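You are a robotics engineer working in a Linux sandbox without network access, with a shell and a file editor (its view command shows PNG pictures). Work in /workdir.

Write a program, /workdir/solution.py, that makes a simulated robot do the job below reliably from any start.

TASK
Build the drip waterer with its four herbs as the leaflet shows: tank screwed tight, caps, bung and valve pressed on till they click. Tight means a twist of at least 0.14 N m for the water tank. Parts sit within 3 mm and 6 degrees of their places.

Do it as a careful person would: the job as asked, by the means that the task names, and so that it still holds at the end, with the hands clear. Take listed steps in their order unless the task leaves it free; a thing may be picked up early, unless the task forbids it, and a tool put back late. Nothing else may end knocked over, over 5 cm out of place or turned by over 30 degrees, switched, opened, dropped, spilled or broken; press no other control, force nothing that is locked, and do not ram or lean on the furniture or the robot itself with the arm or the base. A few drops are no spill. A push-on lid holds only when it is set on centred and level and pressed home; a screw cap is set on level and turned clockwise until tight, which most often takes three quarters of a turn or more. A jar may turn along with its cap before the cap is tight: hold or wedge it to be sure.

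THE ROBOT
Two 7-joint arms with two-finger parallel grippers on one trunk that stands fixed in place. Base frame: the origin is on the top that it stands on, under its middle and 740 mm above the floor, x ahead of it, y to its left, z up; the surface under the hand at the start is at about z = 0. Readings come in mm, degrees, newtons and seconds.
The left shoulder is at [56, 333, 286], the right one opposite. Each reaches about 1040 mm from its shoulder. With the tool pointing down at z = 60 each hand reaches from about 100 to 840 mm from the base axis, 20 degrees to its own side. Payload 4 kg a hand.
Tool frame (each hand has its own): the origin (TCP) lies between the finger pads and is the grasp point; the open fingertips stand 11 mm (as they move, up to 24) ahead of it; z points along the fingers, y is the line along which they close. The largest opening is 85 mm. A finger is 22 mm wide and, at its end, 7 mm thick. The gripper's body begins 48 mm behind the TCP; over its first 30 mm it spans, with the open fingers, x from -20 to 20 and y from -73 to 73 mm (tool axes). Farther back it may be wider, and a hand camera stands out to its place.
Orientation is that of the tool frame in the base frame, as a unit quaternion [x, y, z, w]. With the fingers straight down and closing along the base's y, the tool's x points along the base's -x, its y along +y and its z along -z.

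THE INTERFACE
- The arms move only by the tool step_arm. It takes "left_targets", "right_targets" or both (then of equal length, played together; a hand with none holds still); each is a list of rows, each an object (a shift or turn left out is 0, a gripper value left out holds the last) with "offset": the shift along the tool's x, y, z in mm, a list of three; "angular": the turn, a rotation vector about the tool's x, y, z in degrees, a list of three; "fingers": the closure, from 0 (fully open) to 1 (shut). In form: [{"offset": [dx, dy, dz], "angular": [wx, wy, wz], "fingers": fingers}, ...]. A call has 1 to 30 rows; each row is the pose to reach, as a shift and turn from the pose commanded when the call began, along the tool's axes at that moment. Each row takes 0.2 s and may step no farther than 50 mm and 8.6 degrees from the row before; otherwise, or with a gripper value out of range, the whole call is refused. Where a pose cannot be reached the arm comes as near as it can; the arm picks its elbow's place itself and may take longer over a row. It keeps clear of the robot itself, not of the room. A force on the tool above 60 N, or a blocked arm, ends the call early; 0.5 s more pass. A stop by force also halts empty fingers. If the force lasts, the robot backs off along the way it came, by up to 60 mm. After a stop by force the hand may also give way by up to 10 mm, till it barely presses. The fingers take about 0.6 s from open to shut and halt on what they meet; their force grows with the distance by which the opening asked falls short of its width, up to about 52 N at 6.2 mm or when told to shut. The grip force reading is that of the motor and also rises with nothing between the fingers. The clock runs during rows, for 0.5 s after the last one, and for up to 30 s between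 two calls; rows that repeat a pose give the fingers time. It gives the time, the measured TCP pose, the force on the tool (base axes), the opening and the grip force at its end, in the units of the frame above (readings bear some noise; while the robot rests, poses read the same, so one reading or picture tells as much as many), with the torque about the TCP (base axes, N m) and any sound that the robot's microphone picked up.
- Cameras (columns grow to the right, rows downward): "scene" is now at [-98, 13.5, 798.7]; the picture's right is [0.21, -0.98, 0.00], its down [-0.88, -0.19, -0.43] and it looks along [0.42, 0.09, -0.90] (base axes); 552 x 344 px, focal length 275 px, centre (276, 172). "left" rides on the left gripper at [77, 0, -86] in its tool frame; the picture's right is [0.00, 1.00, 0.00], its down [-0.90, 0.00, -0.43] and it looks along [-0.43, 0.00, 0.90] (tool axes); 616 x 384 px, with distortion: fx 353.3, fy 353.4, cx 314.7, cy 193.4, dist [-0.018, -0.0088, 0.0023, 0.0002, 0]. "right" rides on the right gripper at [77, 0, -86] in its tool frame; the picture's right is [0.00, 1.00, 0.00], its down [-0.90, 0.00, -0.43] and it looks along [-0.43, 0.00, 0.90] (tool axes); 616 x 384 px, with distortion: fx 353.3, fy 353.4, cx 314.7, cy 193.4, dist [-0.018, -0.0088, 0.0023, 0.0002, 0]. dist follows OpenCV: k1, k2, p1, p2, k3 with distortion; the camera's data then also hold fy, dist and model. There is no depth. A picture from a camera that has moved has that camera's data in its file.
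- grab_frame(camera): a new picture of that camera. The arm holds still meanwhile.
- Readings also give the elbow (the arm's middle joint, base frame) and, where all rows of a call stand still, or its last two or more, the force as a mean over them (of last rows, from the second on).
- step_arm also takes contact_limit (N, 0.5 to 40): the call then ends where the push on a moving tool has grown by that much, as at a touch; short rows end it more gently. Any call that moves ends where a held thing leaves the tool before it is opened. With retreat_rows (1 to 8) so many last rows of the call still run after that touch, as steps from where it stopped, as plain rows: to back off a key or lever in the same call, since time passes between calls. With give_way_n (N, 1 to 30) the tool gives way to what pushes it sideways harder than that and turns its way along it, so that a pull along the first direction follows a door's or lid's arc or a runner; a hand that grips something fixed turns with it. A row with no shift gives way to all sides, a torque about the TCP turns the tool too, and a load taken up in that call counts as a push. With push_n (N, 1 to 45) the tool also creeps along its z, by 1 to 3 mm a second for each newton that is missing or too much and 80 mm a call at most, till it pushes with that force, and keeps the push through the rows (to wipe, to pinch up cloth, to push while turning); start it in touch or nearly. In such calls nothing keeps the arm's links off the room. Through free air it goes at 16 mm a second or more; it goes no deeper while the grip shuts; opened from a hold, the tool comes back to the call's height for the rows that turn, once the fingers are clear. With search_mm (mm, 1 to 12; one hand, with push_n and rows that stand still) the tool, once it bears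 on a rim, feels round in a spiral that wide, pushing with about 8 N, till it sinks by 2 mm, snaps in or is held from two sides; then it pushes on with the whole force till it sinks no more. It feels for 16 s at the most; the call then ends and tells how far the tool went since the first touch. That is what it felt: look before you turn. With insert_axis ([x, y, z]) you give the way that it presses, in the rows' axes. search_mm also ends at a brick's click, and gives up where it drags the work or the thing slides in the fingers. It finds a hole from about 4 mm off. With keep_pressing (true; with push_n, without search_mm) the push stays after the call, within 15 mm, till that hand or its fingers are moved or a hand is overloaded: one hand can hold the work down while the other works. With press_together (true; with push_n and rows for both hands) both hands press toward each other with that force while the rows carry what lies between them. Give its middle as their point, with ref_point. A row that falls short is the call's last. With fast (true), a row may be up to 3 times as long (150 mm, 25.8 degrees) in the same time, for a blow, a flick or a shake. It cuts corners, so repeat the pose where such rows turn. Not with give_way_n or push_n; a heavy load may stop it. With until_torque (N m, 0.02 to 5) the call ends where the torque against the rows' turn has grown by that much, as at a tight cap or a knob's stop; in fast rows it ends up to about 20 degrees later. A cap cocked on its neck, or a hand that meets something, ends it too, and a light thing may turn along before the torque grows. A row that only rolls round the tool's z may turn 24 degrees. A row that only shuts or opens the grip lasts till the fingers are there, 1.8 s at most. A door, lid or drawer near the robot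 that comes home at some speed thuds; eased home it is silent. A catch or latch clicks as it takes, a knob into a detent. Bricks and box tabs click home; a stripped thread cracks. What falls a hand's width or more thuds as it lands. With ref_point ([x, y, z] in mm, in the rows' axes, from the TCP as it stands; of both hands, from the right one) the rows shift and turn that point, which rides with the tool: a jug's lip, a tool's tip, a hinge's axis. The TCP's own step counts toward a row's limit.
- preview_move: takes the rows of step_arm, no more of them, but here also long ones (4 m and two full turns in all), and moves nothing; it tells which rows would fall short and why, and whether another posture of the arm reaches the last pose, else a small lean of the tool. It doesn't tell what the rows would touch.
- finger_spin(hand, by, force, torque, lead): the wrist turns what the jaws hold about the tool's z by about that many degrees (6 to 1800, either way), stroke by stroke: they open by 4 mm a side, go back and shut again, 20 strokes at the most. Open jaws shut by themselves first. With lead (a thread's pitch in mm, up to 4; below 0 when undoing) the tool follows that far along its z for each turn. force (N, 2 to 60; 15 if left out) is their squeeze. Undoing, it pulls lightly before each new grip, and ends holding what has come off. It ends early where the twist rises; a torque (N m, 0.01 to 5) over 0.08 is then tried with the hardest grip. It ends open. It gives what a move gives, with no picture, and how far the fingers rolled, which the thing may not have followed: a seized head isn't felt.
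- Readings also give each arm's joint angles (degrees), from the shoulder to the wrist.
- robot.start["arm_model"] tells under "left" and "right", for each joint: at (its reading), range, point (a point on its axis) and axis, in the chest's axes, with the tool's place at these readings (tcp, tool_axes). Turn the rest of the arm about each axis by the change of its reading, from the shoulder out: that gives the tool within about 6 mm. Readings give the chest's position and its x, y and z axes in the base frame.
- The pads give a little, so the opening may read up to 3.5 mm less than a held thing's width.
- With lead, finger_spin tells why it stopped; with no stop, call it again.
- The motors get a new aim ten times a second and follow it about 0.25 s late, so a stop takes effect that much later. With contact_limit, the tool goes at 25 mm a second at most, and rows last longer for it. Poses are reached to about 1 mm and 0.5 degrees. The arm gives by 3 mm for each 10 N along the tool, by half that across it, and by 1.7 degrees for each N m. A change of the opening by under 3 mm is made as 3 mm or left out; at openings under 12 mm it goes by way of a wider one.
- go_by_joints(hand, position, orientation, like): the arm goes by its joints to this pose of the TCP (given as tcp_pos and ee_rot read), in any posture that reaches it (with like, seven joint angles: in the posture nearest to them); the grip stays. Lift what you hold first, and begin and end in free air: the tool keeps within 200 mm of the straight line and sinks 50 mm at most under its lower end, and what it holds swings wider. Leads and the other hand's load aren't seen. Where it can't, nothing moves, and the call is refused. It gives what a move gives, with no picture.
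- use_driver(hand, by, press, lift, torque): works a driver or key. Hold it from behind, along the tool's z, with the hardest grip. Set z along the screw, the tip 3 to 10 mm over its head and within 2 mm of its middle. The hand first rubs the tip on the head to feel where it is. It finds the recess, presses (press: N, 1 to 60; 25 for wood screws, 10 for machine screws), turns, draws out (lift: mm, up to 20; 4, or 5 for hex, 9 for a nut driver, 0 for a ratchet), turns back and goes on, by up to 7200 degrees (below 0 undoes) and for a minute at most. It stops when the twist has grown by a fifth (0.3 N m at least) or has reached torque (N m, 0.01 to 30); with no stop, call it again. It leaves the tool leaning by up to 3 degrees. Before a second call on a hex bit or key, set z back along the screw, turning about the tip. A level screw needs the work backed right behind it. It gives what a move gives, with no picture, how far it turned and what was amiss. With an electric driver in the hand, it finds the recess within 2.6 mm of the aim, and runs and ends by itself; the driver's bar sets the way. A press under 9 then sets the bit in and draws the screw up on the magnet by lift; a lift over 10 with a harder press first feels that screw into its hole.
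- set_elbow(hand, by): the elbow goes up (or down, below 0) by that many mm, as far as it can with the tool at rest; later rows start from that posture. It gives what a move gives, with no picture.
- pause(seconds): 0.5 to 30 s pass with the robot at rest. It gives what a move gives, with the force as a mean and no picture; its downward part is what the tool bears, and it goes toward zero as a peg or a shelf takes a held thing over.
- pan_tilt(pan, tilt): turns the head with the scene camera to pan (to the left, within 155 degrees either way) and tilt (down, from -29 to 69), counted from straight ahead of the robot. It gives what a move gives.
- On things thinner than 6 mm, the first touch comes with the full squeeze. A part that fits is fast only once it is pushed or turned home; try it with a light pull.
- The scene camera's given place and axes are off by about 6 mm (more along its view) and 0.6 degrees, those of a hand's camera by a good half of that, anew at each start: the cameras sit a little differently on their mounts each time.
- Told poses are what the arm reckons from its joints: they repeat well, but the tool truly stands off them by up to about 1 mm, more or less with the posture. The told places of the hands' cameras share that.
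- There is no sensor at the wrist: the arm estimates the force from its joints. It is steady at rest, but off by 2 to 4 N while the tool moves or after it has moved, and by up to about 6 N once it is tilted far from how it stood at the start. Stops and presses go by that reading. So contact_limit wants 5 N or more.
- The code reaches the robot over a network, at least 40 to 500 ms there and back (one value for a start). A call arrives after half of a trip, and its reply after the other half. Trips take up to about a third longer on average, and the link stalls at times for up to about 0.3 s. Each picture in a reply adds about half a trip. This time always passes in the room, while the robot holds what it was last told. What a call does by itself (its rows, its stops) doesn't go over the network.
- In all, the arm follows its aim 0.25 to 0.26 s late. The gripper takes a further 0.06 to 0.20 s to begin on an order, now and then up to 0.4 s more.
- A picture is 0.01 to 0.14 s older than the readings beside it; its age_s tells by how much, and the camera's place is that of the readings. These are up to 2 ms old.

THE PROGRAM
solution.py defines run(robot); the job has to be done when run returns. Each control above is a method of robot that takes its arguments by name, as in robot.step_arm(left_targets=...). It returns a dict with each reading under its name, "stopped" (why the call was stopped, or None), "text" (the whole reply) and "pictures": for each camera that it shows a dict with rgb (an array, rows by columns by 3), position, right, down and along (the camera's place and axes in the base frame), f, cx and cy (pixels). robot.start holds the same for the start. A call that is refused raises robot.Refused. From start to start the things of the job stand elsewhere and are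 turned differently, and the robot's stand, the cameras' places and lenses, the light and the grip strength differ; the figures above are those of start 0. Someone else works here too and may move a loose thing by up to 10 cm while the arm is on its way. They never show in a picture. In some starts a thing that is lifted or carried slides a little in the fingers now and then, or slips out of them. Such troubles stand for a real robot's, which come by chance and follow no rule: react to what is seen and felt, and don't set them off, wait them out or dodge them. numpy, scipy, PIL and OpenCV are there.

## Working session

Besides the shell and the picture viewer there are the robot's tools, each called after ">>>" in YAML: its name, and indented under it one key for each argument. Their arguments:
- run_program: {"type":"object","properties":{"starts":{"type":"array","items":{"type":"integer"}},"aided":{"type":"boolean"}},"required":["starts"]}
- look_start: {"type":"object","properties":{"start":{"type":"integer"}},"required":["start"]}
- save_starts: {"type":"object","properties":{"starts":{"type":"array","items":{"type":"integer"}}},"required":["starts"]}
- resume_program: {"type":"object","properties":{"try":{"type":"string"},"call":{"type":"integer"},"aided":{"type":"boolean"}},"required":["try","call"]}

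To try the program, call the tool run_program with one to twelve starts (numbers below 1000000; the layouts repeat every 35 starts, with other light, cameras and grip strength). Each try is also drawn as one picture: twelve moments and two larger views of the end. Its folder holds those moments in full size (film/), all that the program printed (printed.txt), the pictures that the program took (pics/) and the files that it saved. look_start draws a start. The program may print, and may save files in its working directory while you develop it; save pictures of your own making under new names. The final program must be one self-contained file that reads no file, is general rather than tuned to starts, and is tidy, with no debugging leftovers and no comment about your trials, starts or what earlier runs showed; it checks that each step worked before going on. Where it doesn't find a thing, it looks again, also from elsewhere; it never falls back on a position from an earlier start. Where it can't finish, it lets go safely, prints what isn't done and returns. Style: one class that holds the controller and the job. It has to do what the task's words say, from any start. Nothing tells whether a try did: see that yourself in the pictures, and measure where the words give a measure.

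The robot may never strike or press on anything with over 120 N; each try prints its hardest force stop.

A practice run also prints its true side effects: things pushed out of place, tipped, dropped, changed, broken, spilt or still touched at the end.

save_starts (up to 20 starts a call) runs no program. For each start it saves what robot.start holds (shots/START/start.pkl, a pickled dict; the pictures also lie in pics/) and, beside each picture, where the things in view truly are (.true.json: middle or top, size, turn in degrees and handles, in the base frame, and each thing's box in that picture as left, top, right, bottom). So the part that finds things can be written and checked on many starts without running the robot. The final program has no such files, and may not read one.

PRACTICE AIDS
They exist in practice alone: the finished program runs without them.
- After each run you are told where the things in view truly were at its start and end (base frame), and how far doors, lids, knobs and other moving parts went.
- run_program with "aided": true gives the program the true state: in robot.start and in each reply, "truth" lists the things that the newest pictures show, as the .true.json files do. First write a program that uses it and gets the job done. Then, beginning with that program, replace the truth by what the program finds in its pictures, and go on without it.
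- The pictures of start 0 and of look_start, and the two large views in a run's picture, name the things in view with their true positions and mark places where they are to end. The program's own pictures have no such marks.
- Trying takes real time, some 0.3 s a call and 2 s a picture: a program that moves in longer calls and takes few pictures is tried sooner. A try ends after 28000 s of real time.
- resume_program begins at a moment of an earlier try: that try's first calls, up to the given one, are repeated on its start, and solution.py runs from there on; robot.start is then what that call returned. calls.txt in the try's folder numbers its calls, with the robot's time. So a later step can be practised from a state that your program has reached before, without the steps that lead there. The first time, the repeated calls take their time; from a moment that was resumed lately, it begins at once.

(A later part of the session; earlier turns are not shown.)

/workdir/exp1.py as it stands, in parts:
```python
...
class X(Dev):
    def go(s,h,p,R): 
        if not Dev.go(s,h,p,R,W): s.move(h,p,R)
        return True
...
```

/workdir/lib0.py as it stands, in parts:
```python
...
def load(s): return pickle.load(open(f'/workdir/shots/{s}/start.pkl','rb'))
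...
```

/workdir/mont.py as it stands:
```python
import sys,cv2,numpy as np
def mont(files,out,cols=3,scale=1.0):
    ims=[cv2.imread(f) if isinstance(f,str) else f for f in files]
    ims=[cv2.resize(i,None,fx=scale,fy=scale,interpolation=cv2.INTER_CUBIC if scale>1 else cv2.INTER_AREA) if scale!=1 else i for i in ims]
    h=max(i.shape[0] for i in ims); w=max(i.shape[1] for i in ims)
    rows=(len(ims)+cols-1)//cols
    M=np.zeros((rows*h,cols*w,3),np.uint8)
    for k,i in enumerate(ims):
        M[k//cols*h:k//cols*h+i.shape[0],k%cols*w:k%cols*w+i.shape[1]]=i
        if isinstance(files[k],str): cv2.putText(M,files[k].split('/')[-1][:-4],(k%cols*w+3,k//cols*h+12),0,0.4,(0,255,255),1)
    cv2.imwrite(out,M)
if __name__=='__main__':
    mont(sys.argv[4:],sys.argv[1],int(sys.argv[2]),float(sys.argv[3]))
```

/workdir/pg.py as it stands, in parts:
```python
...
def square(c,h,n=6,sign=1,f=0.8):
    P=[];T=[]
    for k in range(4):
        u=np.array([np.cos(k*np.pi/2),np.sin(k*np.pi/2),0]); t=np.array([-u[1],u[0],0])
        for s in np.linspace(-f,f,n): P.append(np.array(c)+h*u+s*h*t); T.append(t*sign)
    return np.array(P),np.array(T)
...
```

```bash
mkdir -p /workdir/src && cd /workdir/src && cat > a_geom.py <<'E'
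"""Builds the drip waterer in the order of its leaflet.

The head camera finds the bench; the hand cameras find every part by its colour and
measure it by fitting its outline.  Each part is then picked, measured again in the
fingers, set into its seat and checked.  Units: mm, degrees, newtons; poses are 4 x 4.
"""
import itertools
from types import SimpleNamespace as Record

import cv2
import numpy as np
from scipy.sparse.csgraph import dijkstra
from scipy.spatial.distance import cdist
from scipy.spatial.transform import Rotation

HANDS = ("right", "left")
UP = np.array([0.0, 0.0, 1.0])


# ---------------------------------------------------------------------------- geometry

def shift(x=0.0, y=0.0, z=0.0):
    pose = np.eye(4)
    pose[:3, 3] = x, y, z
    return pose


def twist(step):
    """The pose of a shift followed by a rotation vector."""
    pose = shift(*step[:3])
    pose[:3, :3] = cv2.Rodrigues(np.radians(step[3:6]))[0]
    return pose


def turn(x=0.0, y=0.0, z=0.0):
    return twist([0.0, 0.0, 0.0, x, y, z])


def untwist(pose):
    return np.r_[pose[:3, 3], Rotation.from_matrix(pose[:3, :3]).as_rotvec(degrees=True)]


def inverse(pose):
    return np.linalg.inv(pose)


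def apply(pose, points):
    return points @ np.swapaxes(pose[..., :3, :3], -1, -2) + pose[..., None, :3, 3]


def unit(vectors):
    return vectors / (np.linalg.norm(vectors, axis=-1, keepdims=True) + 1e-9)


def angle(a, b):
    return np.degrees(np.arccos(np.clip((unit(a) * unit(b)).sum(-1), -1, 1)))


def pointing(yaw, tilt):
    """A tool that points down; a positive tilt brings its camera to the low side."""
    return turn(z=yaw) @ turn(y=180.0 - tilt)


def grid(*axes):
    return np.stack(np.meshgrid(*axes, indexing="ij"), -1).reshape(-1, len(axes))


def circle(radius, z, sides):
    """A polygon whose sides touch the circle; with four sides, a square."""
    angles = (np.arange(sides) + 0.5) * 2 * np.pi / sides
    corner = radius / np.cos(np.pi / sides)
    return np.c_[corner * np.cos(angles), corner * np.sin(angles), np.full(sides, z)]


def box(low, high, colour=None, at=np.eye(4)):
    low, high = np.array(low, float), np.array(high, float)
    return Record(colour=colour, points=apply(at, grid(*zip(low, high))), rounding=0.0,
                  frame=at @ shift(*(low + high) / 2), half=np.abs(high - low) / 2)


def lathe(profile, colour=None, at=np.eye(4), sides=32):
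    """A convex turned piece from its (height, radius) profile."""
    heights, radii = np.array(profile, float).T
    points = np.vstack([circle(radius, z, sides) for z, radius in profile])
    return Record(colour=colour, points=apply(at, points), rounding=radii.max(),
                  frame=at @ shift(z=(heights[0] + heights[-1]) / 2),
                  half=np.array([radii.max(), radii.max(), np.ptp(heights) / 2]))


def rim(radius, z, colour, at=np.eye(4), sides=24, hole=False):
    """An edge on a level face, which shows more of the colour than the hole or ground beside it."""
    points = apply(at, circle(radius, z, sides))[::-1 if hole else 1]
    return Record(colour=colour, start=points, end=np.roll(points, -1, 0), normal=at[:3, 2])


def gather(placed):
    """Packs (pose, piece) pairs into arrays for distance and sight tests."""
    return Record(into=inverse(np.array([pose @ piece.frame for pose, piece in placed])),
                  half=np.array([piece.half for _, piece in placed]),
                  rounding=np.array([piece.rounding for _, piece in placed]))


def gaps(centres, radii, solids):
    """For each set of balls (first axis) and each solid, the room between them."""
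    into = solids.into[:, :3].astype(np.float32)
    flat = centres.reshape(-1, 3).astype(np.float32)
    core = (solids.half - solids.rounding[:, None] * [1, 1, 0]).astype(np.float32)
    x, y, z = (np.maximum(np.abs(flat @ into[:, k, :3].T + into[:, k, 3]) - core[:, k], 0) for k in range(3))
    side = np.maximum(np.sqrt(x * x + y * y) - solids.rounding.astype(np.float32), 0)
    apart = np.sqrt(side * side + z * z).reshape(len(centres), len(radii), len(into))
    return (apart - radii[:, None].astype(np.float32)).min(1)


def hidden(eye, points, solids, pad=0.0):
    """Which points lie behind or inside a solid, seen from the eye."""
    start = apply(solids.into, eye[None])
    way = apply(solids.into, points) - start + 1e-9
    half = solids.half[:, None] + pad
    a, b = (-half - start) / way, (half - start) / way
    enter, leave = np.minimum(a, b).max(2), np.maximum(a, b).min(2)
    crossed = (enter < leave) & (enter < 1) & (enter > 0)
    along = -(start[..., :2] * way[..., :2]).sum(2) / (way[..., :2] ** 2).sum(2)
    nearest = start[..., :2] + np.clip(along, enter, np.minimum(leave, 1))[..., None] * way[..., :2]
    radius = np.where(solids.rounding > 0, solids.rounding + pad, np.inf)[:, None]
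    return (crossed & (np.linalg.norm(nearest, axis=2) < radius)).any(0)


def balls(pieces, largest=60.0):
    """Balls that fill the pieces, as centres and radii."""
    centres, radii = [], []
    for piece in pieces:
        radius = min(piece.half.min(), largest)
        axes = [np.linspace(-room, room, int(np.ceil(room / radius - 0.1)) + 1) for room in piece.half - radius]
        inner = grid(*axes)
        if piece.rounding:
            out = np.linalg.norm(inner[:, :2], axis=1, keepdims=True) + 1e-9
            inner[:, :2] *= np.minimum(1, (piece.rounding - radius) / out)
        centres.append(apply(piece.frame, inner))
        radii.append(np.full(len(inner), radius + 0.25 * max(radius - 4, 0) * (not piece.rounding)))
    return np.vstack(centres), np.concatenate(radii)


def zyz(rotations):
    """Both sets of Euler angles of the rotations."""
    first = np.stack([np.arctan2(rotations[:, 1, 2], rotations[:, 0, 2]),
                      np.arccos(np.clip(rotations[:, 2, 2], -1, 1)),
                      np.arctan2(rotations[:, 2, 1], -rotations[:, 2, 0])], 1)
    return first, first * [1, -1, 1] + [np.pi, 0, np.pi]


# ------------------------------------------------------------------------ the gripper

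CAMERA = shift(77, 0, -86) @ turn(y=-25.5) @ turn(z=90)
PAD_HALF = 11.0


def fingertip(opening):
    """How far the fingertips stand ahead of the TCP."""
    return -32.85 + np.sqrt(57.15 ** 2 - (opening / 2 - 5.3) ** 2)


def fingers(opening):
    tip, inner = fingertip(opening), opening / 2
    return [box([-wide, side * (inner + near), tip - back], [wide, side * (inner + far), tip - front])
            for side in (1, -1)
            for wide, near, far, back, front in ((PAD_HALF, 0, 7, 38, 0), (8, 7, 14, 40, 6), (14, 2, 33, 54, 36))
            ] + [box([-19, side * (inner - 5), -60], [19, side * min(inner + 42, 73), tip - 48]) for side in (1, -1)]


HAND_BODY = [box([-20, -73, -100], [20, 73, -50]), lathe([(-170, 42), (-80, 42)]),
             lathe([(-330, 50), (-150, 50)]), box([30, -17, -118], [100, 17, -80]),
             box([-58, -17, -121], [-26, 17, -81]), box([30, -47, -169], [74, 47, -137])]
E
cat > b_kit.py <<'E'


# ---------------------------------------------------------------------------- the kit

CORNERS = [shift(58 * x, 58 * y) for x, y in ((1, 1), (1, -1), (-1, -1), (-1, 1))]
DRAIN = shift(x=-78)
UNDERSIDE = turn(x=180)
RACK_HOLES = [shift(-23.5, y) for y in (-72, -23.5, 25, 73.5)] + [shift(26.5, y) for y in (25, 73.5)]
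POST_IN_RACK = shift(26.5, -47, 4)


def shape(pieces, rims=(), count=0, rests=(0,), square=False, band=None, width=0.0, squeeze=6.0, reach=-99.0):
    """A kind of thing.  rests: the tilts at which it can lie; band and width: where it is
    held; reach: the lowest height on it that the fingers may cover when it is let go."""
    return Record(pieces=pieces, rims=list(rims), count=count, rests=rests, square=square, band=band,
                  width=width, squeeze=squeeze, reach=reach, points=np.vstack([p.points for p in pieces]))


SHAPES = {
    "base": shape(
        [box([-103, -103, 0], [103, 103, 16]), box([-18, -18, 16], [18, 18, 44]),
         lathe([(16, 11), (28.5, 11)], at=DRAIN)]
        + [lathe([(16, 26.5), (30.5, 26.5)], at=at) for at in CORNERS]
        + [box([97, -104, 10], [104, 104, 20.5], at=turn(z=a)) for a in (0, 90, 180, 270)],
        [rim(10.2, 44, "light", sides=4, hole=True), rim(17.85, 44, "light", sides=4),
         rim(5.9, 28.5, "light", DRAIN, 12, hole=True), rim(11.05, 28.5, "light", DRAIN, 12),
         rim(98.2, 20.5, "light", sides=4, hole=True)]
        + [rim(23.2, 30.5, "light", at, hole=True) for at in CORNERS]
        + [rim(26.5, 30.5, "light", at) for at in CORNERS]),
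    "bung": shape(
        [lathe([(10, 12.2), (25, 12.2)], "yellow"), lathe([(0, 3.6), (2, 4.8), (10, 4.8)], "yellow")],
        count=1, rests=(0, 90, 180), band=(10, 25), width=24.4, squeeze=9, reach=11.5),
    "herb": shape(
        [lathe([(38.5, 25), (46, 25)], "clay"), lathe([(0, 18), (38.5, 22.5)], "clay"),
         lathe([(46, 14), (70, 14), (83, 5)])],
        [rim(21.5, 46, "clay", hole=True)],
        count=4, rests=(0, 80), band=(38.5, 46), width=50, squeeze=4, reach=18),
    "post": shape(
        [box([-10, -10, 0], [10, 10, 150], "metal")], [rim(10, 150, "grey", sides=4)],
        count=1, rests=(90,), square=True, band=(115, 150), width=20, squeeze=9, reach=90),
    "cross": shape(
        [box([-19, -19, 0], [19, 19, 30], "green"), lathe([(30, 5.2), (42, 5.2)], "green")]
        + [lathe([(24, 6), (72, 6)], "green", turn(z=a) @ shift(z=18) @ turn(y=90)) for a in (45, 135, 225, 315)]
        + [lathe([(5, 11.7), (28, 11.7)], "green", at) for at in CORNERS]
        + [lathe([(28, 9), (33, 9)], "green", at) for at in CORNERS],
        [rim(5.8, 33, "light", at, 12, hole=True) for at in CORNERS],
        count=1, rests=(0, 180), square=True, band=(8, 30), width=38.4, squeeze=9, reach=14),
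    "dripper": shape(
        [lathe([(42, 7.3), (52, 7.3)], "black"), lathe([(0, 1.5), (11, 4.9), (42, 4.9)], "black")],
        count=4, rests=(86, 180), band=(42, 52), width=14.6, squeeze=6, reach=28),
    "cap": shape(
        [lathe([(0, 12.5), (20, 12.5)], "red")], [rim(9.5, 0, "light", UNDERSIDE, hole=True)],
        count=4, rests=(0, 90, 180), band=(0, 20), width=25, squeeze=9, reach=0),
    "tank": shape(
        [lathe([(0, 29.5), (17.5, 29.5)], "green"), lathe([(17.5, 29), (100, 29)], "grey")],
        count=1, rests=(90, 0, 180), band=(45, 100), width=59, squeeze=6, reach=40),
    "strainer": shape(
        [lathe([(16, 29.5), (31, 29.5)], "white"), lathe([(0, 25), (2, 26.5), (16, 26.5)], "white")],
        [rim(23.5, 31, "light", hole=True)],
        count=1, rests=(0, 90, 180), band=(16, 31), width=59, squeeze=5, reach=17.5),
    "lid": shape(
        [lathe([(6, 29.5), (16, 29.5), (18, 11)], "green"), lathe([(0, 22.5), (6, 22.5)], "green"),
         lathe([(16, 10.7), (30, 10.7)], "green")],
        [rim(4.8, 30, "light", sides=12, hole=True)],
        count=1, rests=(0, 180, 90), band=(18, 30), width=21.4, squeeze=7, reach=19),
    "valve": shape(
        [lathe([(10, 9), (25, 9)], "blue"), lathe([(0, 3), (2, 4), (10, 4)], "blue")],
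        count=1, rests=(90, 0, 180), band=(10, 25), width=18, squeeze=9, reach=8),
    "rack": shape(
        [box([-49, -97, 0], [49, 97, 30])], [rim(5.5, 30, "light", at, 12, hole=True) for at in RACK_HOLES]),
    "leaflet": shape(
        [box([-2, -213, 0], [14, 213, 318], at=turn(y=22)),
         box([-14, -213, 0], [2, 213, 305], at=shift(x=192) @ turn(y=-14)),
         box([60, -213, 0], [150, 213, 150])]),
}
E
cd .. && cat > build.py <<'E'
import glob
open('/workdir/main.py','w').write(''.join(open(f).read() for f in sorted(glob.glob('/workdir/src/*.py'))))
E
python3 build.py && python3 - <<'E'
from main import *
import lib0
print(CAMERA.round(2)); print(pointing(0,0).round(2)); print([ (w,round(fingertip(w),1)) for w in (0,20,40,60,85)])
c,r=balls(fingers(40)+HAND_BODY); print(len(r), np.unique(r.round(1),return_counts=True))
for k,s in SHAPES.items(): print(k,len(balls(s.pieces)[1]))
E
```

```text
[[  0.    -0.9   -0.43  77.  ]
 [  1.     0.     0.     0.  ]
 [  0.    -0.43   0.9  -86.  ]
 [  0.     0.     0.     1.  ]]
[[-1.  0.  0.  0.]
 [ 0.  1.  0.  0.]
 [-0.  0. -1.  0.]
 [ 0.  0.  0.  1.]]
[(0, np.float64(24.1)), (20, np.float64(24.1)), (40, np.float64(22.4)), (60, np.float64(18.7)), (85, np.float64(10.5))]
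117 (array([ 3.5, 10.2, 19. , 20.2, 20.5, 24. , 42. , 50. ]), array([78,  8,  8,  4,  8,  8,  1,  2]))
base 481
bung 5
herb 55
post 8
cross 90
dripper 9
cap 4
tank 18
strainer 32
lid 93
valve 6
rack 28
leaflet 1063
```

```bash
cd /workdir/src && cat > c_see.py <<'E'


# ---------------------------------------------------------------------------- pictures

WOOD = np.array([0.30, 0.0, -0.46])
CHANNELS = {"light": (0.33, 0.34, 0.33), "black": (-0.5, -0.4, -0.1), "white": (0, 0, 1), "grey": (-1, 0, 1),
            "red": (1, -1, 0), "clay": (1.5, -1.5, 0), "yellow": (0, 1, -1), "blue": (-1, 0, 1),
            "green": (-1, 1, 0), "metal": (1.5, 0, -1.5), "wood": (1.5, 0, -1.5)}


def project(view, points, camera=None):
    """Pixels of the points; those behind or far beside the camera land outside the picture."""
    local = apply(inverse(view.camera if camera is None else camera), points)
    x, y = np.clip(local[:, :2] / np.maximum(local[:, 2:], 5.0), -2, 2).T
    k1, k2, p1, p2 = view.distortion[:4]
    r2 = x * x + y * y
    gain = 1 + k1 * r2 + k2 * r2 * r2
    return np.c_[x * gain + 2 * p1 * x * y + p2 * (r2 + 2 * x * x),
                 y * gain + 2 * p2 * x * y + p1 * (r2 + 2 * y * y)] * view.focal + view.centre


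def ground(view, pixels, z):
    """Where the pixels' rays meet the level z."""
    flat = (np.array(pixels, float).reshape(-1, 1, 2) - view.centre) / view.focal
    flat = cv2.undistortPoints(flat, np.eye(3), view.distortion)[:, 0]
    rays = np.c_[flat, np.ones(len(flat))] @ view.camera[:3, :3].T
    eye = view.camera[:3, 3]
    return eye + rays * (z - eye[2]) / np.minimum(rays[:, 2:], -0.05)


def framed(view, pixels, border=4):
    return np.all((pixels > border) & (pixels < np.array(view.rgb.shape[1::-1]) - 1 - border), axis=1)


def sample(image, pixels):
    pixels = pixels.astype(np.float32)
    return cv2.remap(image, pixels[..., 0], pixels[..., 1], cv2.INTER_LINEAR, borderMode=cv2.BORDER_REPLICATE)


def outline(view, kind, pose, solids):
    """Points (in its own frame) on a thing's visible edges, their outward directions and colour channels."""
    form, eye = SHAPES[kind], view.camera[:3, 3]
    hulls, edges = [], []
    for piece in form.pieces:
        pixels = project(view, apply(pose, piece.points))
        order = cv2.convexHull(pixels.astype(np.float32), returnPoints=False)[::-1, 0]
        hulls.append(pixels[order])
        if piece.colour:
            edges.append((piece.points[order], piece.points[np.roll(order, -1)], piece.colour, len(hulls) - 1))
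    for edge in form.rims:
        if angle(pose[:3, :3] @ edge.normal, eye - apply(pose, edge.start)[0]) < 68:
            edges.append((edge.start, edge.end, edge.colour, -1))
    if not edges:
        return np.zeros((3, 0, 3))
    start, end = (np.vstack([edge[k] for edge in edges]) for k in (0, 1))
    channels = np.vstack([np.tile(CHANNELS[edge[2]], (len(edge[0]), 1)) for edge in edges])
    owner = np.concatenate([np.full(len(edge[0]), edge[3]) for edge in edges])
    lengths = np.linalg.norm(project(view, apply(pose, end)) - project(view, apply(pose, start)), axis=1)
    counts = np.clip(np.diff(np.r_[0, np.cumsum(lengths / 3).round()]), 0, 24).astype(int)
    index = np.repeat(np.arange(len(counts)), counts)
    share = (np.concatenate([np.arange(n) for n in counts]) + 0.5) / counts[index]
    points = start[index] + share[:, None] * (end - start)[index]
    placed = apply(pose, points)
    pixels = project(view, placed)
    along = unit(project(view, apply(pose, points + 0.01 * (end - start)[index])) - pixels)
    keep = framed(view, pixels) & ~hidden(eye, placed, solids, pad=1.5)
    for number, hull in enumerate(hulls):
        sides = unit(np.roll(hull, -1, 0) - hull)
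        depth = (pixels[:, None] - hull)[..., 0] * sides[:, 1] - (pixels[:, None] - hull)[..., 1] * sides[:, 0]
        keep &= (depth.min(1) < -1.5) | np.isin(owner[index], (number, -1))
    on_rim = keep & (owner[index] < 0)
    keep[on_rim] = ~hidden(eye, placed[on_rim] + unit(eye - placed[on_rim]), gather([(pose, p) for p in form.pieces]))
    return points[keep], np.c_[-along[:, 1], along[:, 0]][keep], channels[index][keep]


def edge_offsets(view, pixels, outward, channels, reach):
    """How far out along each direction the picture's edge lies, and how clear it is."""
    steps = np.arange(-np.ceil(reach) - 1, np.ceil(reach) + 1.1, 0.5)
    values = (sample(view.logs, pixels[:, None] + steps[:, None] * outward[:, None]) * channels[:, None]).sum(2)
    drop = values[:, :-4] - values[:, 4:]
    best = np.argmax(np.minimum(drop, 0.3 * drop + 0.2) * np.exp(-0.5 * (steps[2:-2] / reach) ** 2), axis=1)
    offsets, across = steps[2:-2][best], np.linspace(-2, 2, 9)
    for _ in range(2):
        colours = sample(view.rgb, pixels[:, None] + (offsets[:, None] + across)[..., None] * outward[:, None])
        change = colours[:, :1] - colours[:, -1:]
        inside = ((colours - colours[:, -1:]) * change).sum(2) / ((change ** 2).sum(2) + 1e-6)
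        offsets = offsets + np.clip(0.5 * np.clip(inside, 0, 1).sum(1) - 2.25, -0.8, 0.8)
    return offsets, np.clip(drop[np.arange(len(best)), best] / 0.1 - 0.5, 0, 1)


def align(sights, kind, pose, spread, frame=None, reach=3.0, mount_spread=np.zeros(6)):
    """Fits a thing's pose, and if asked the camera's mount, to the edges in (view, solids) pairs.

    spread: how far the pose may be off, along and about the axes of frame (by default level
    axes at the thing's middle); reach: how many mm to look for the edges.  The result's
    support is the share of the visible outline that the pictures confirm.
    """
    if frame is None:
        frame = shift(*middle(kind, pose))
    spread, state = np.r_[spread, mount_spread].astype(float), np.zeros(12)
    free = np.flatnonzero(spread)
    local = inverse(frame) @ pose

    def pixels_at(values, view, points):
        return project(view, apply(frame @ twist(values[:6]) @ local, points), view.camera @ twist(values[6:]))

    first = sights[0][0]
    reach = max(2.5, reach * first.focal[0] / np.linalg.norm(frame[:3, 3] - first.camera[:3, 3]))
    for span in np.r_[np.geomspace(reach, 2, 2 + int(np.log2(reach))), 1.5]:
        errors, slopes, clear = [np.zeros(0)], [np.zeros((0, len(free)))], [np.zeros(0)]
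        for view, solids in sights:
            moved = Record(**{**vars(view), "camera": view.camera @ twist(state[6:])})
            points, outward, channels = outline(moved, kind, frame @ twist(state[:6]) @ local, solids)
            if len(points):
                pixels = pixels_at(state, view, points)
                offsets, weights = edge_offsets(view, pixels, outward, channels, span)
                moves = [pixels_at(state + 0.01 * np.eye(12)[k], view, points) - pixels for k in free]
                slopes.append((np.array(moves) * outward).sum(2).T / 0.01)
                errors.append(offsets)
                clear.append(weights)
        errors, slopes, clear = np.concatenate(errors), np.vstack(slopes), np.concatenate(clear)
        left = errors
        for scale in np.array([4, 2, 1, 1]) * max(0.6, span / 5):
            weights = clear / (1 + (left / scale) ** 2) * min(1, 50 * len(sights) / (len(errors) + 1)) / 0.4 ** 2
            normal = slopes.T @ (slopes * weights[:, None]) + np.diag(spread[free] ** -2)
            step = np.linalg.solve(normal, slopes.T @ (errors * weights) - state[free] / spread[free] ** 2)
            left = errors - slopes @ step
        state[free] += step
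    return Record(pose=frame @ twist(state[:6]) @ local, mount=twist(state[6:]), change=state[:6], count=len(left),
                  support=((np.abs(left) < 1.2) & (clear > 0.4)).sum() / max(len(left), 12))


def middle(kind, pose):
    return apply(pose, SHAPES[kind].points.max(0)[None] * UP / 2)[0]


def resting(kind, tilt, heading, x, y, level=0.0):
    """The pose of a thing that lies with its middle over (x, y)."""
    pose = turn(z=heading) @ turn(y=tilt)
    pose[:3, 3] = (np.array([x, y, 0.0]) - middle(kind, pose)) * [1, 1, 0]
    return shift(z=level - apply(pose, SHAPES[kind].points)[:, 2].min()) @ pose
E
cd .. && python3 build.py && cat > vt.py <<'E'
from main import *
import main, pickle, lib0
from mont import mont
np.set_printoptions(precision=2,suppress=True,linewidth=200)
def mkview(p,mount=np.eye(4),gain=None):
    cam=np.eye(4); cam[:3,:3]=Rotation.from_matrix(np.c_[p['right'],p['down'],p['along']]).as_matrix(); cam[:3,3]=p['position']
    rgb=cv2.GaussianBlur(p['rgb'].astype(np.float32),(0,0),0.6)
    return Record(camera=cam@mount,told=cam,rgb=rgb,logs=np.log(rgb+8),focal=np.array([p['f'],p.get('fy',p['f'])]),centre=np.array([p['cx'],p['cy']]),distortion=np.array(p.get('dist',np.zeros(5)),float))
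def handsolids(v,w): 
    tool=v.told@inverse(CAMERA); return gather([(tool,f) for f in fingers(w)])
def draw(v,items,solids,crop=True,size=(600,440),pad=14):
    U=[];N=[]
    for kind,pose in items:
        P,n,c=outline(v,kind,pose,solids)
        if len(P): U.append(project(v,apply(pose,P))); N.append(n)
    if not U: U=[np.array([[0,0],[615,383.]])]; N=[np.zeros((2,2))]
    U=np.vstack(U); N=np.vstack(N); H,W=v.rgb.shape[:2]
    lo=np.clip(U.min(0)-pad,0,[W-16,H-14]).astype(int); hi=np.clip(U.max(0)+pad,lo+10,[W,H]).astype(int)
    if not crop: lo=np.array([0,0]); hi=np.array([W,H])
    sc=min(size[0]/(hi-lo)[0],size[1]/(hi-lo)[1])
    im=cv2.resize(np.ascontiguousarray(v.rgb[lo[1]:hi[1],lo[0]:hi[0],::-1]),None,fx=sc,fy=sc,interpolation=cv2.INTER_CUBIC); im=(255*(im.clip(0,255)/255.)**0.65).astype('uint8')
    for u,n in zip(U,N):
        a=(u-lo+0.5)*sc-0.5; cv2.line(im,tuple(a.round().astype(int).tolist()),tuple((a+n*(3 if crop else 0)).round().astype(int).tolist()),(255,255,0),1)
    return im
E
cat > t1.py <<'E'
from vt import *
import time
d='runs/007_start2/'
V=[mkview(lib0.pk(d+f'base{i}.pkl')) for i in range(9)]
S=[(v,handsolids(v,85)) for v in V]
t=time.time(); f=align(S,'base',shift(312,47),[8,8,0,0,0,4],reach=8,mount_spread=[3,3,3,.5,.5,.5]); print(time.time()-t,untwist(f.pose),untwist(f.mount),f.support,f.count)
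for sub in ([0,1,2],[3,4,5],[0,4,8]):
    g=align([S[i] for i in sub],'base',shift(312,47),[8,8,0,0,0,4],reach=8,mount_spread=[3,3,3,.5,.5,.5]); print(untwist(g.pose),untwist(g.mount),g.support,g.count)
M=f.mount; np.save('tmp/mount2left.npy',M)
C=[mkview(lib0.pk(d+f'cross{i}.pkl'),M) for i in range(5)]; SC=[(v,handsolids(v,85)) for v in C]
g=align(SC,'cross',shift(317,294)@turn(z=-1),[3,3,0,0,0,3],reach=4); print(untwist(g.pose),g.support,g.count)
v=mkview(lib0.pk(d+'base2.pkl'),M)
mont([draw(v,[('base',f.pose)],S[2][1])]+[draw(v,[('cross',g.pose)],s) for v,s in SC],'tmp/a.png',3,1)
E
OMP_NUM_THREADS=1 python3 t1.py
```

```text
0.6892106533050537 [309.16  49.69   0.     0.     0.     0.18] [-0.85 -0.07 -3.46  0.14 -0.32  0.04] 0.9722138780414539 6658
[309.08  49.72   0.     0.     0.     0.43] [-1.95  0.77 -3.44  0.31 -0.05 -0.15] 0.9748201438848921 2224
[308.97  49.84   0.     0.     0.     0.14] [-1.25  0.6  -3.46  0.24 -0.29  0.09] 0.9704524469067405 2166
[309.38  49.7    0.     0.     0.     0.28] [-0.99  0.33 -3.37  0.2  -0.24 -0.03] 0.9853211009174312 2180
[317.45 293.16   0.     0.     0.    -1.29] 0.8045073375262054 1908
```

View /workdir/tmp/a.png

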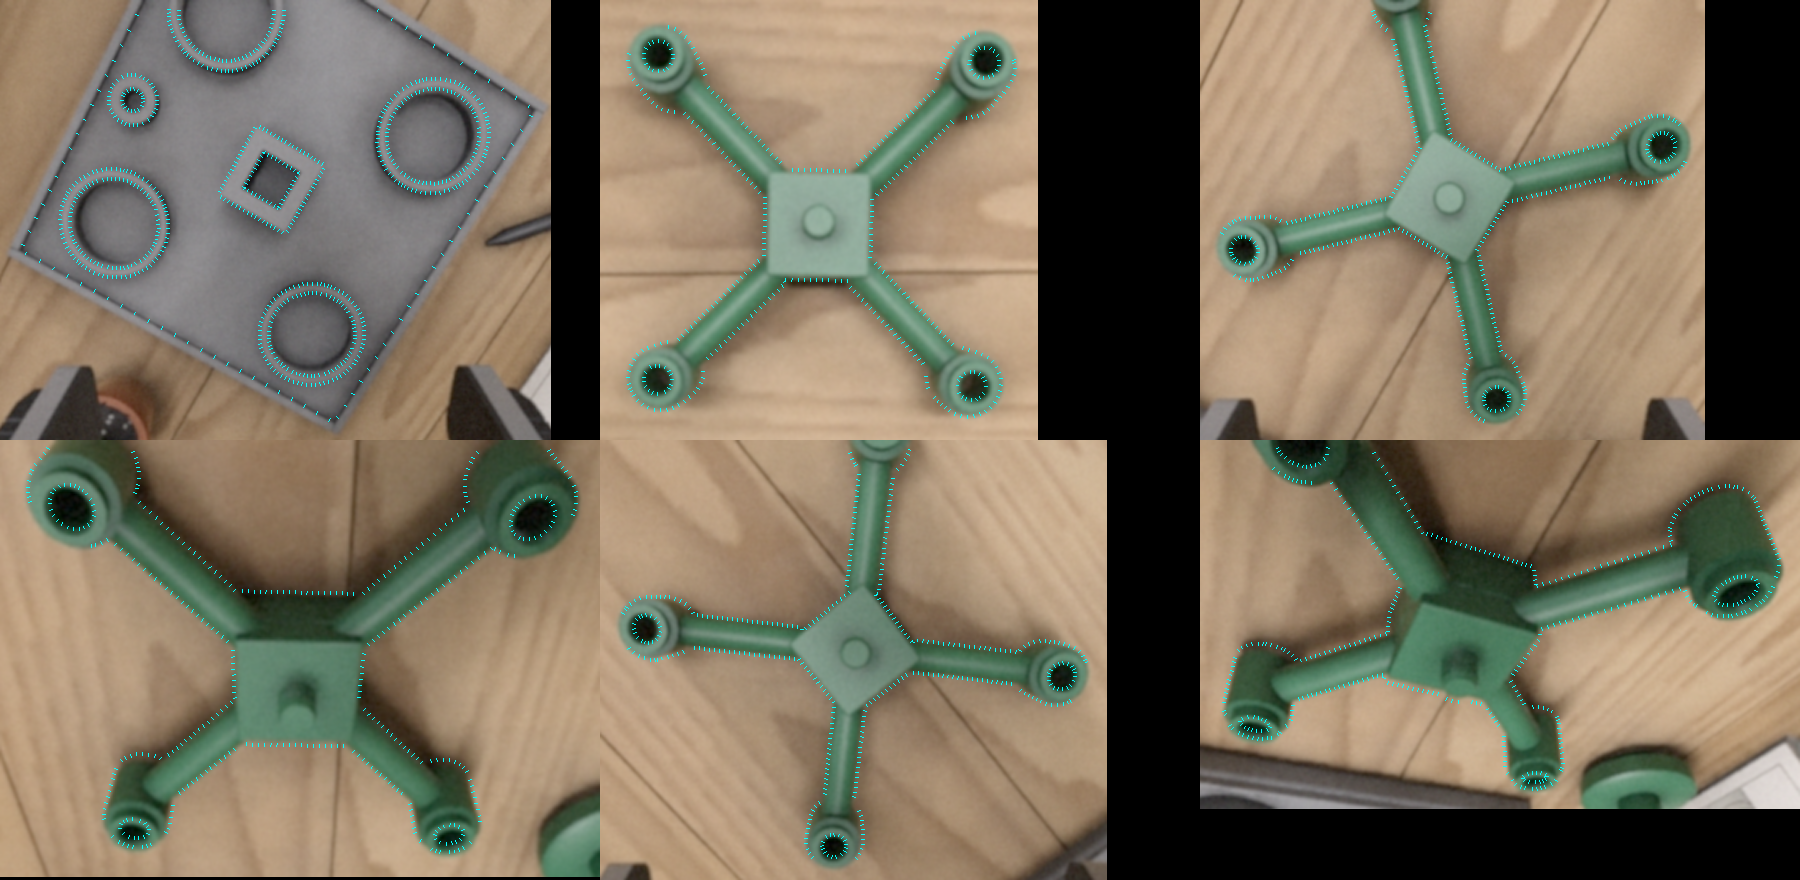

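```bash
cd /workdir && cat > dims.py <<'E'
from vt import *
def cost(groups,kind):
    tot=0;n=0
    for sights,pose in groups:
        for v,s in sights:
            P,o,c=outline(v,kind,pose,s)
            if not len(P): continue
            e,w=edge_offsets(v,project(v,apply(pose,P)),o,c,2.5)
            tot+=(w*np.log1p((e/0.6)**2)+(1-w)*1.0).sum(); n+=len(e)
    return tot/n
def fitdims(kind,build,x,names,groups,spread,rounds=(0.8,0.4,0.2,0.1),frames=None):
    x=np.array(x,float); old=SHAPES[kind]
    def setx(x): SHAPES[kind]=build(*x)
    for st in rounds:
        setx(x)
        groups=[(s,align(s,kind,p,spread,reach=2.5).pose) for s,p in groups]
        c0=cost(groups,kind)
        for k in range(len(x)):
            for sg in (1,-1):
                moved=False
                for _ in range(4):
                    y=x.copy(); y[k]+=sg*st; setx(y); c=cost(groups,kind)
                    if c<c0-1e-4: x,c0,moved=y,c,True
                    else: break
                if moved: break
        setx(x); print(round(c0,3),' '.join(f'{n}={v:.1f}' for n,v in zip(names.split(),x)))
    return groups
E
cat > t2.py <<'E'
from dims import *
d='runs/007_start2/'; M=np.load('tmp/mount2left.npy')
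C=[mkview(lib0.pk(d+f'cross{i}.pkl'),M) for i in range(5)]; SC=[(v,handsolids(v,85)) for v in C]
def b(hub,hz,ar,az,pos,nr,n0,n1,kr,k1,hr):
    CO=[shift(pos*x,pos*y) for x,y in((1,1),(1,-1),(-1,-1),(-1,1))]
    return shape([box([-hub,-hub,0],[hub,hub,hz],"green"),lathe([(30,5.2),(42,5.2)],"green")]
        +[lathe([(20,ar),(72,ar)],"green",turn(z=a)@shift(z=az)@turn(y=90)) for a in(45,135,225,315)]
        +[lathe([(n0,nr),(n1,nr)],"green",at) for at in CO]+[lathe([(n1,kr),(k1,kr)],"green",at) for at in CO],
        [rim(hr,k1,"light",at,12,hole=True) for at in CO])
g=fitdims('cross',b,[19,30,6,18,58,11.7,6,28,9,33,5.8],'hub hz ar az pos nr n0 n1 kr k1 hr',[(SC,shift(317.4,293.2)@turn(z=-1.3))],[3,3,0,0,0,3])
print(untwist(g[0][1]))
E
OMP_NUM_THREADS=1 python3 t2.py
```

```text
0.704 hub=18.2 hz=30.0 ar=6.0 az=18.8 pos=58.8 nr=11.7 n0=6.8 n1=28.8 kr=9.0 k1=34.6 hr=5.8
0.39 hub=18.6 hz=29.2 ar=6.4 az=18.8 pos=58.4 nr=11.7 n0=7.2 n1=30.0 kr=9.0 k1=35.4 hr=5.8
0.322 hub=18.6 hz=29.4 ar=6.4 az=18.8 pos=58.2 nr=11.5 n0=7.2 n1=30.8 kr=9.0 k1=35.6 hr=5.8
0.31 hub=18.6 hz=29.5 ar=6.3 az=18.8 pos=58.2 nr=11.5 n0=7.3 n1=30.8 kr=9.0 k1=35.6 hr=5.7
[317.39 293.5    0.     0.     0.    -1.27]
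```

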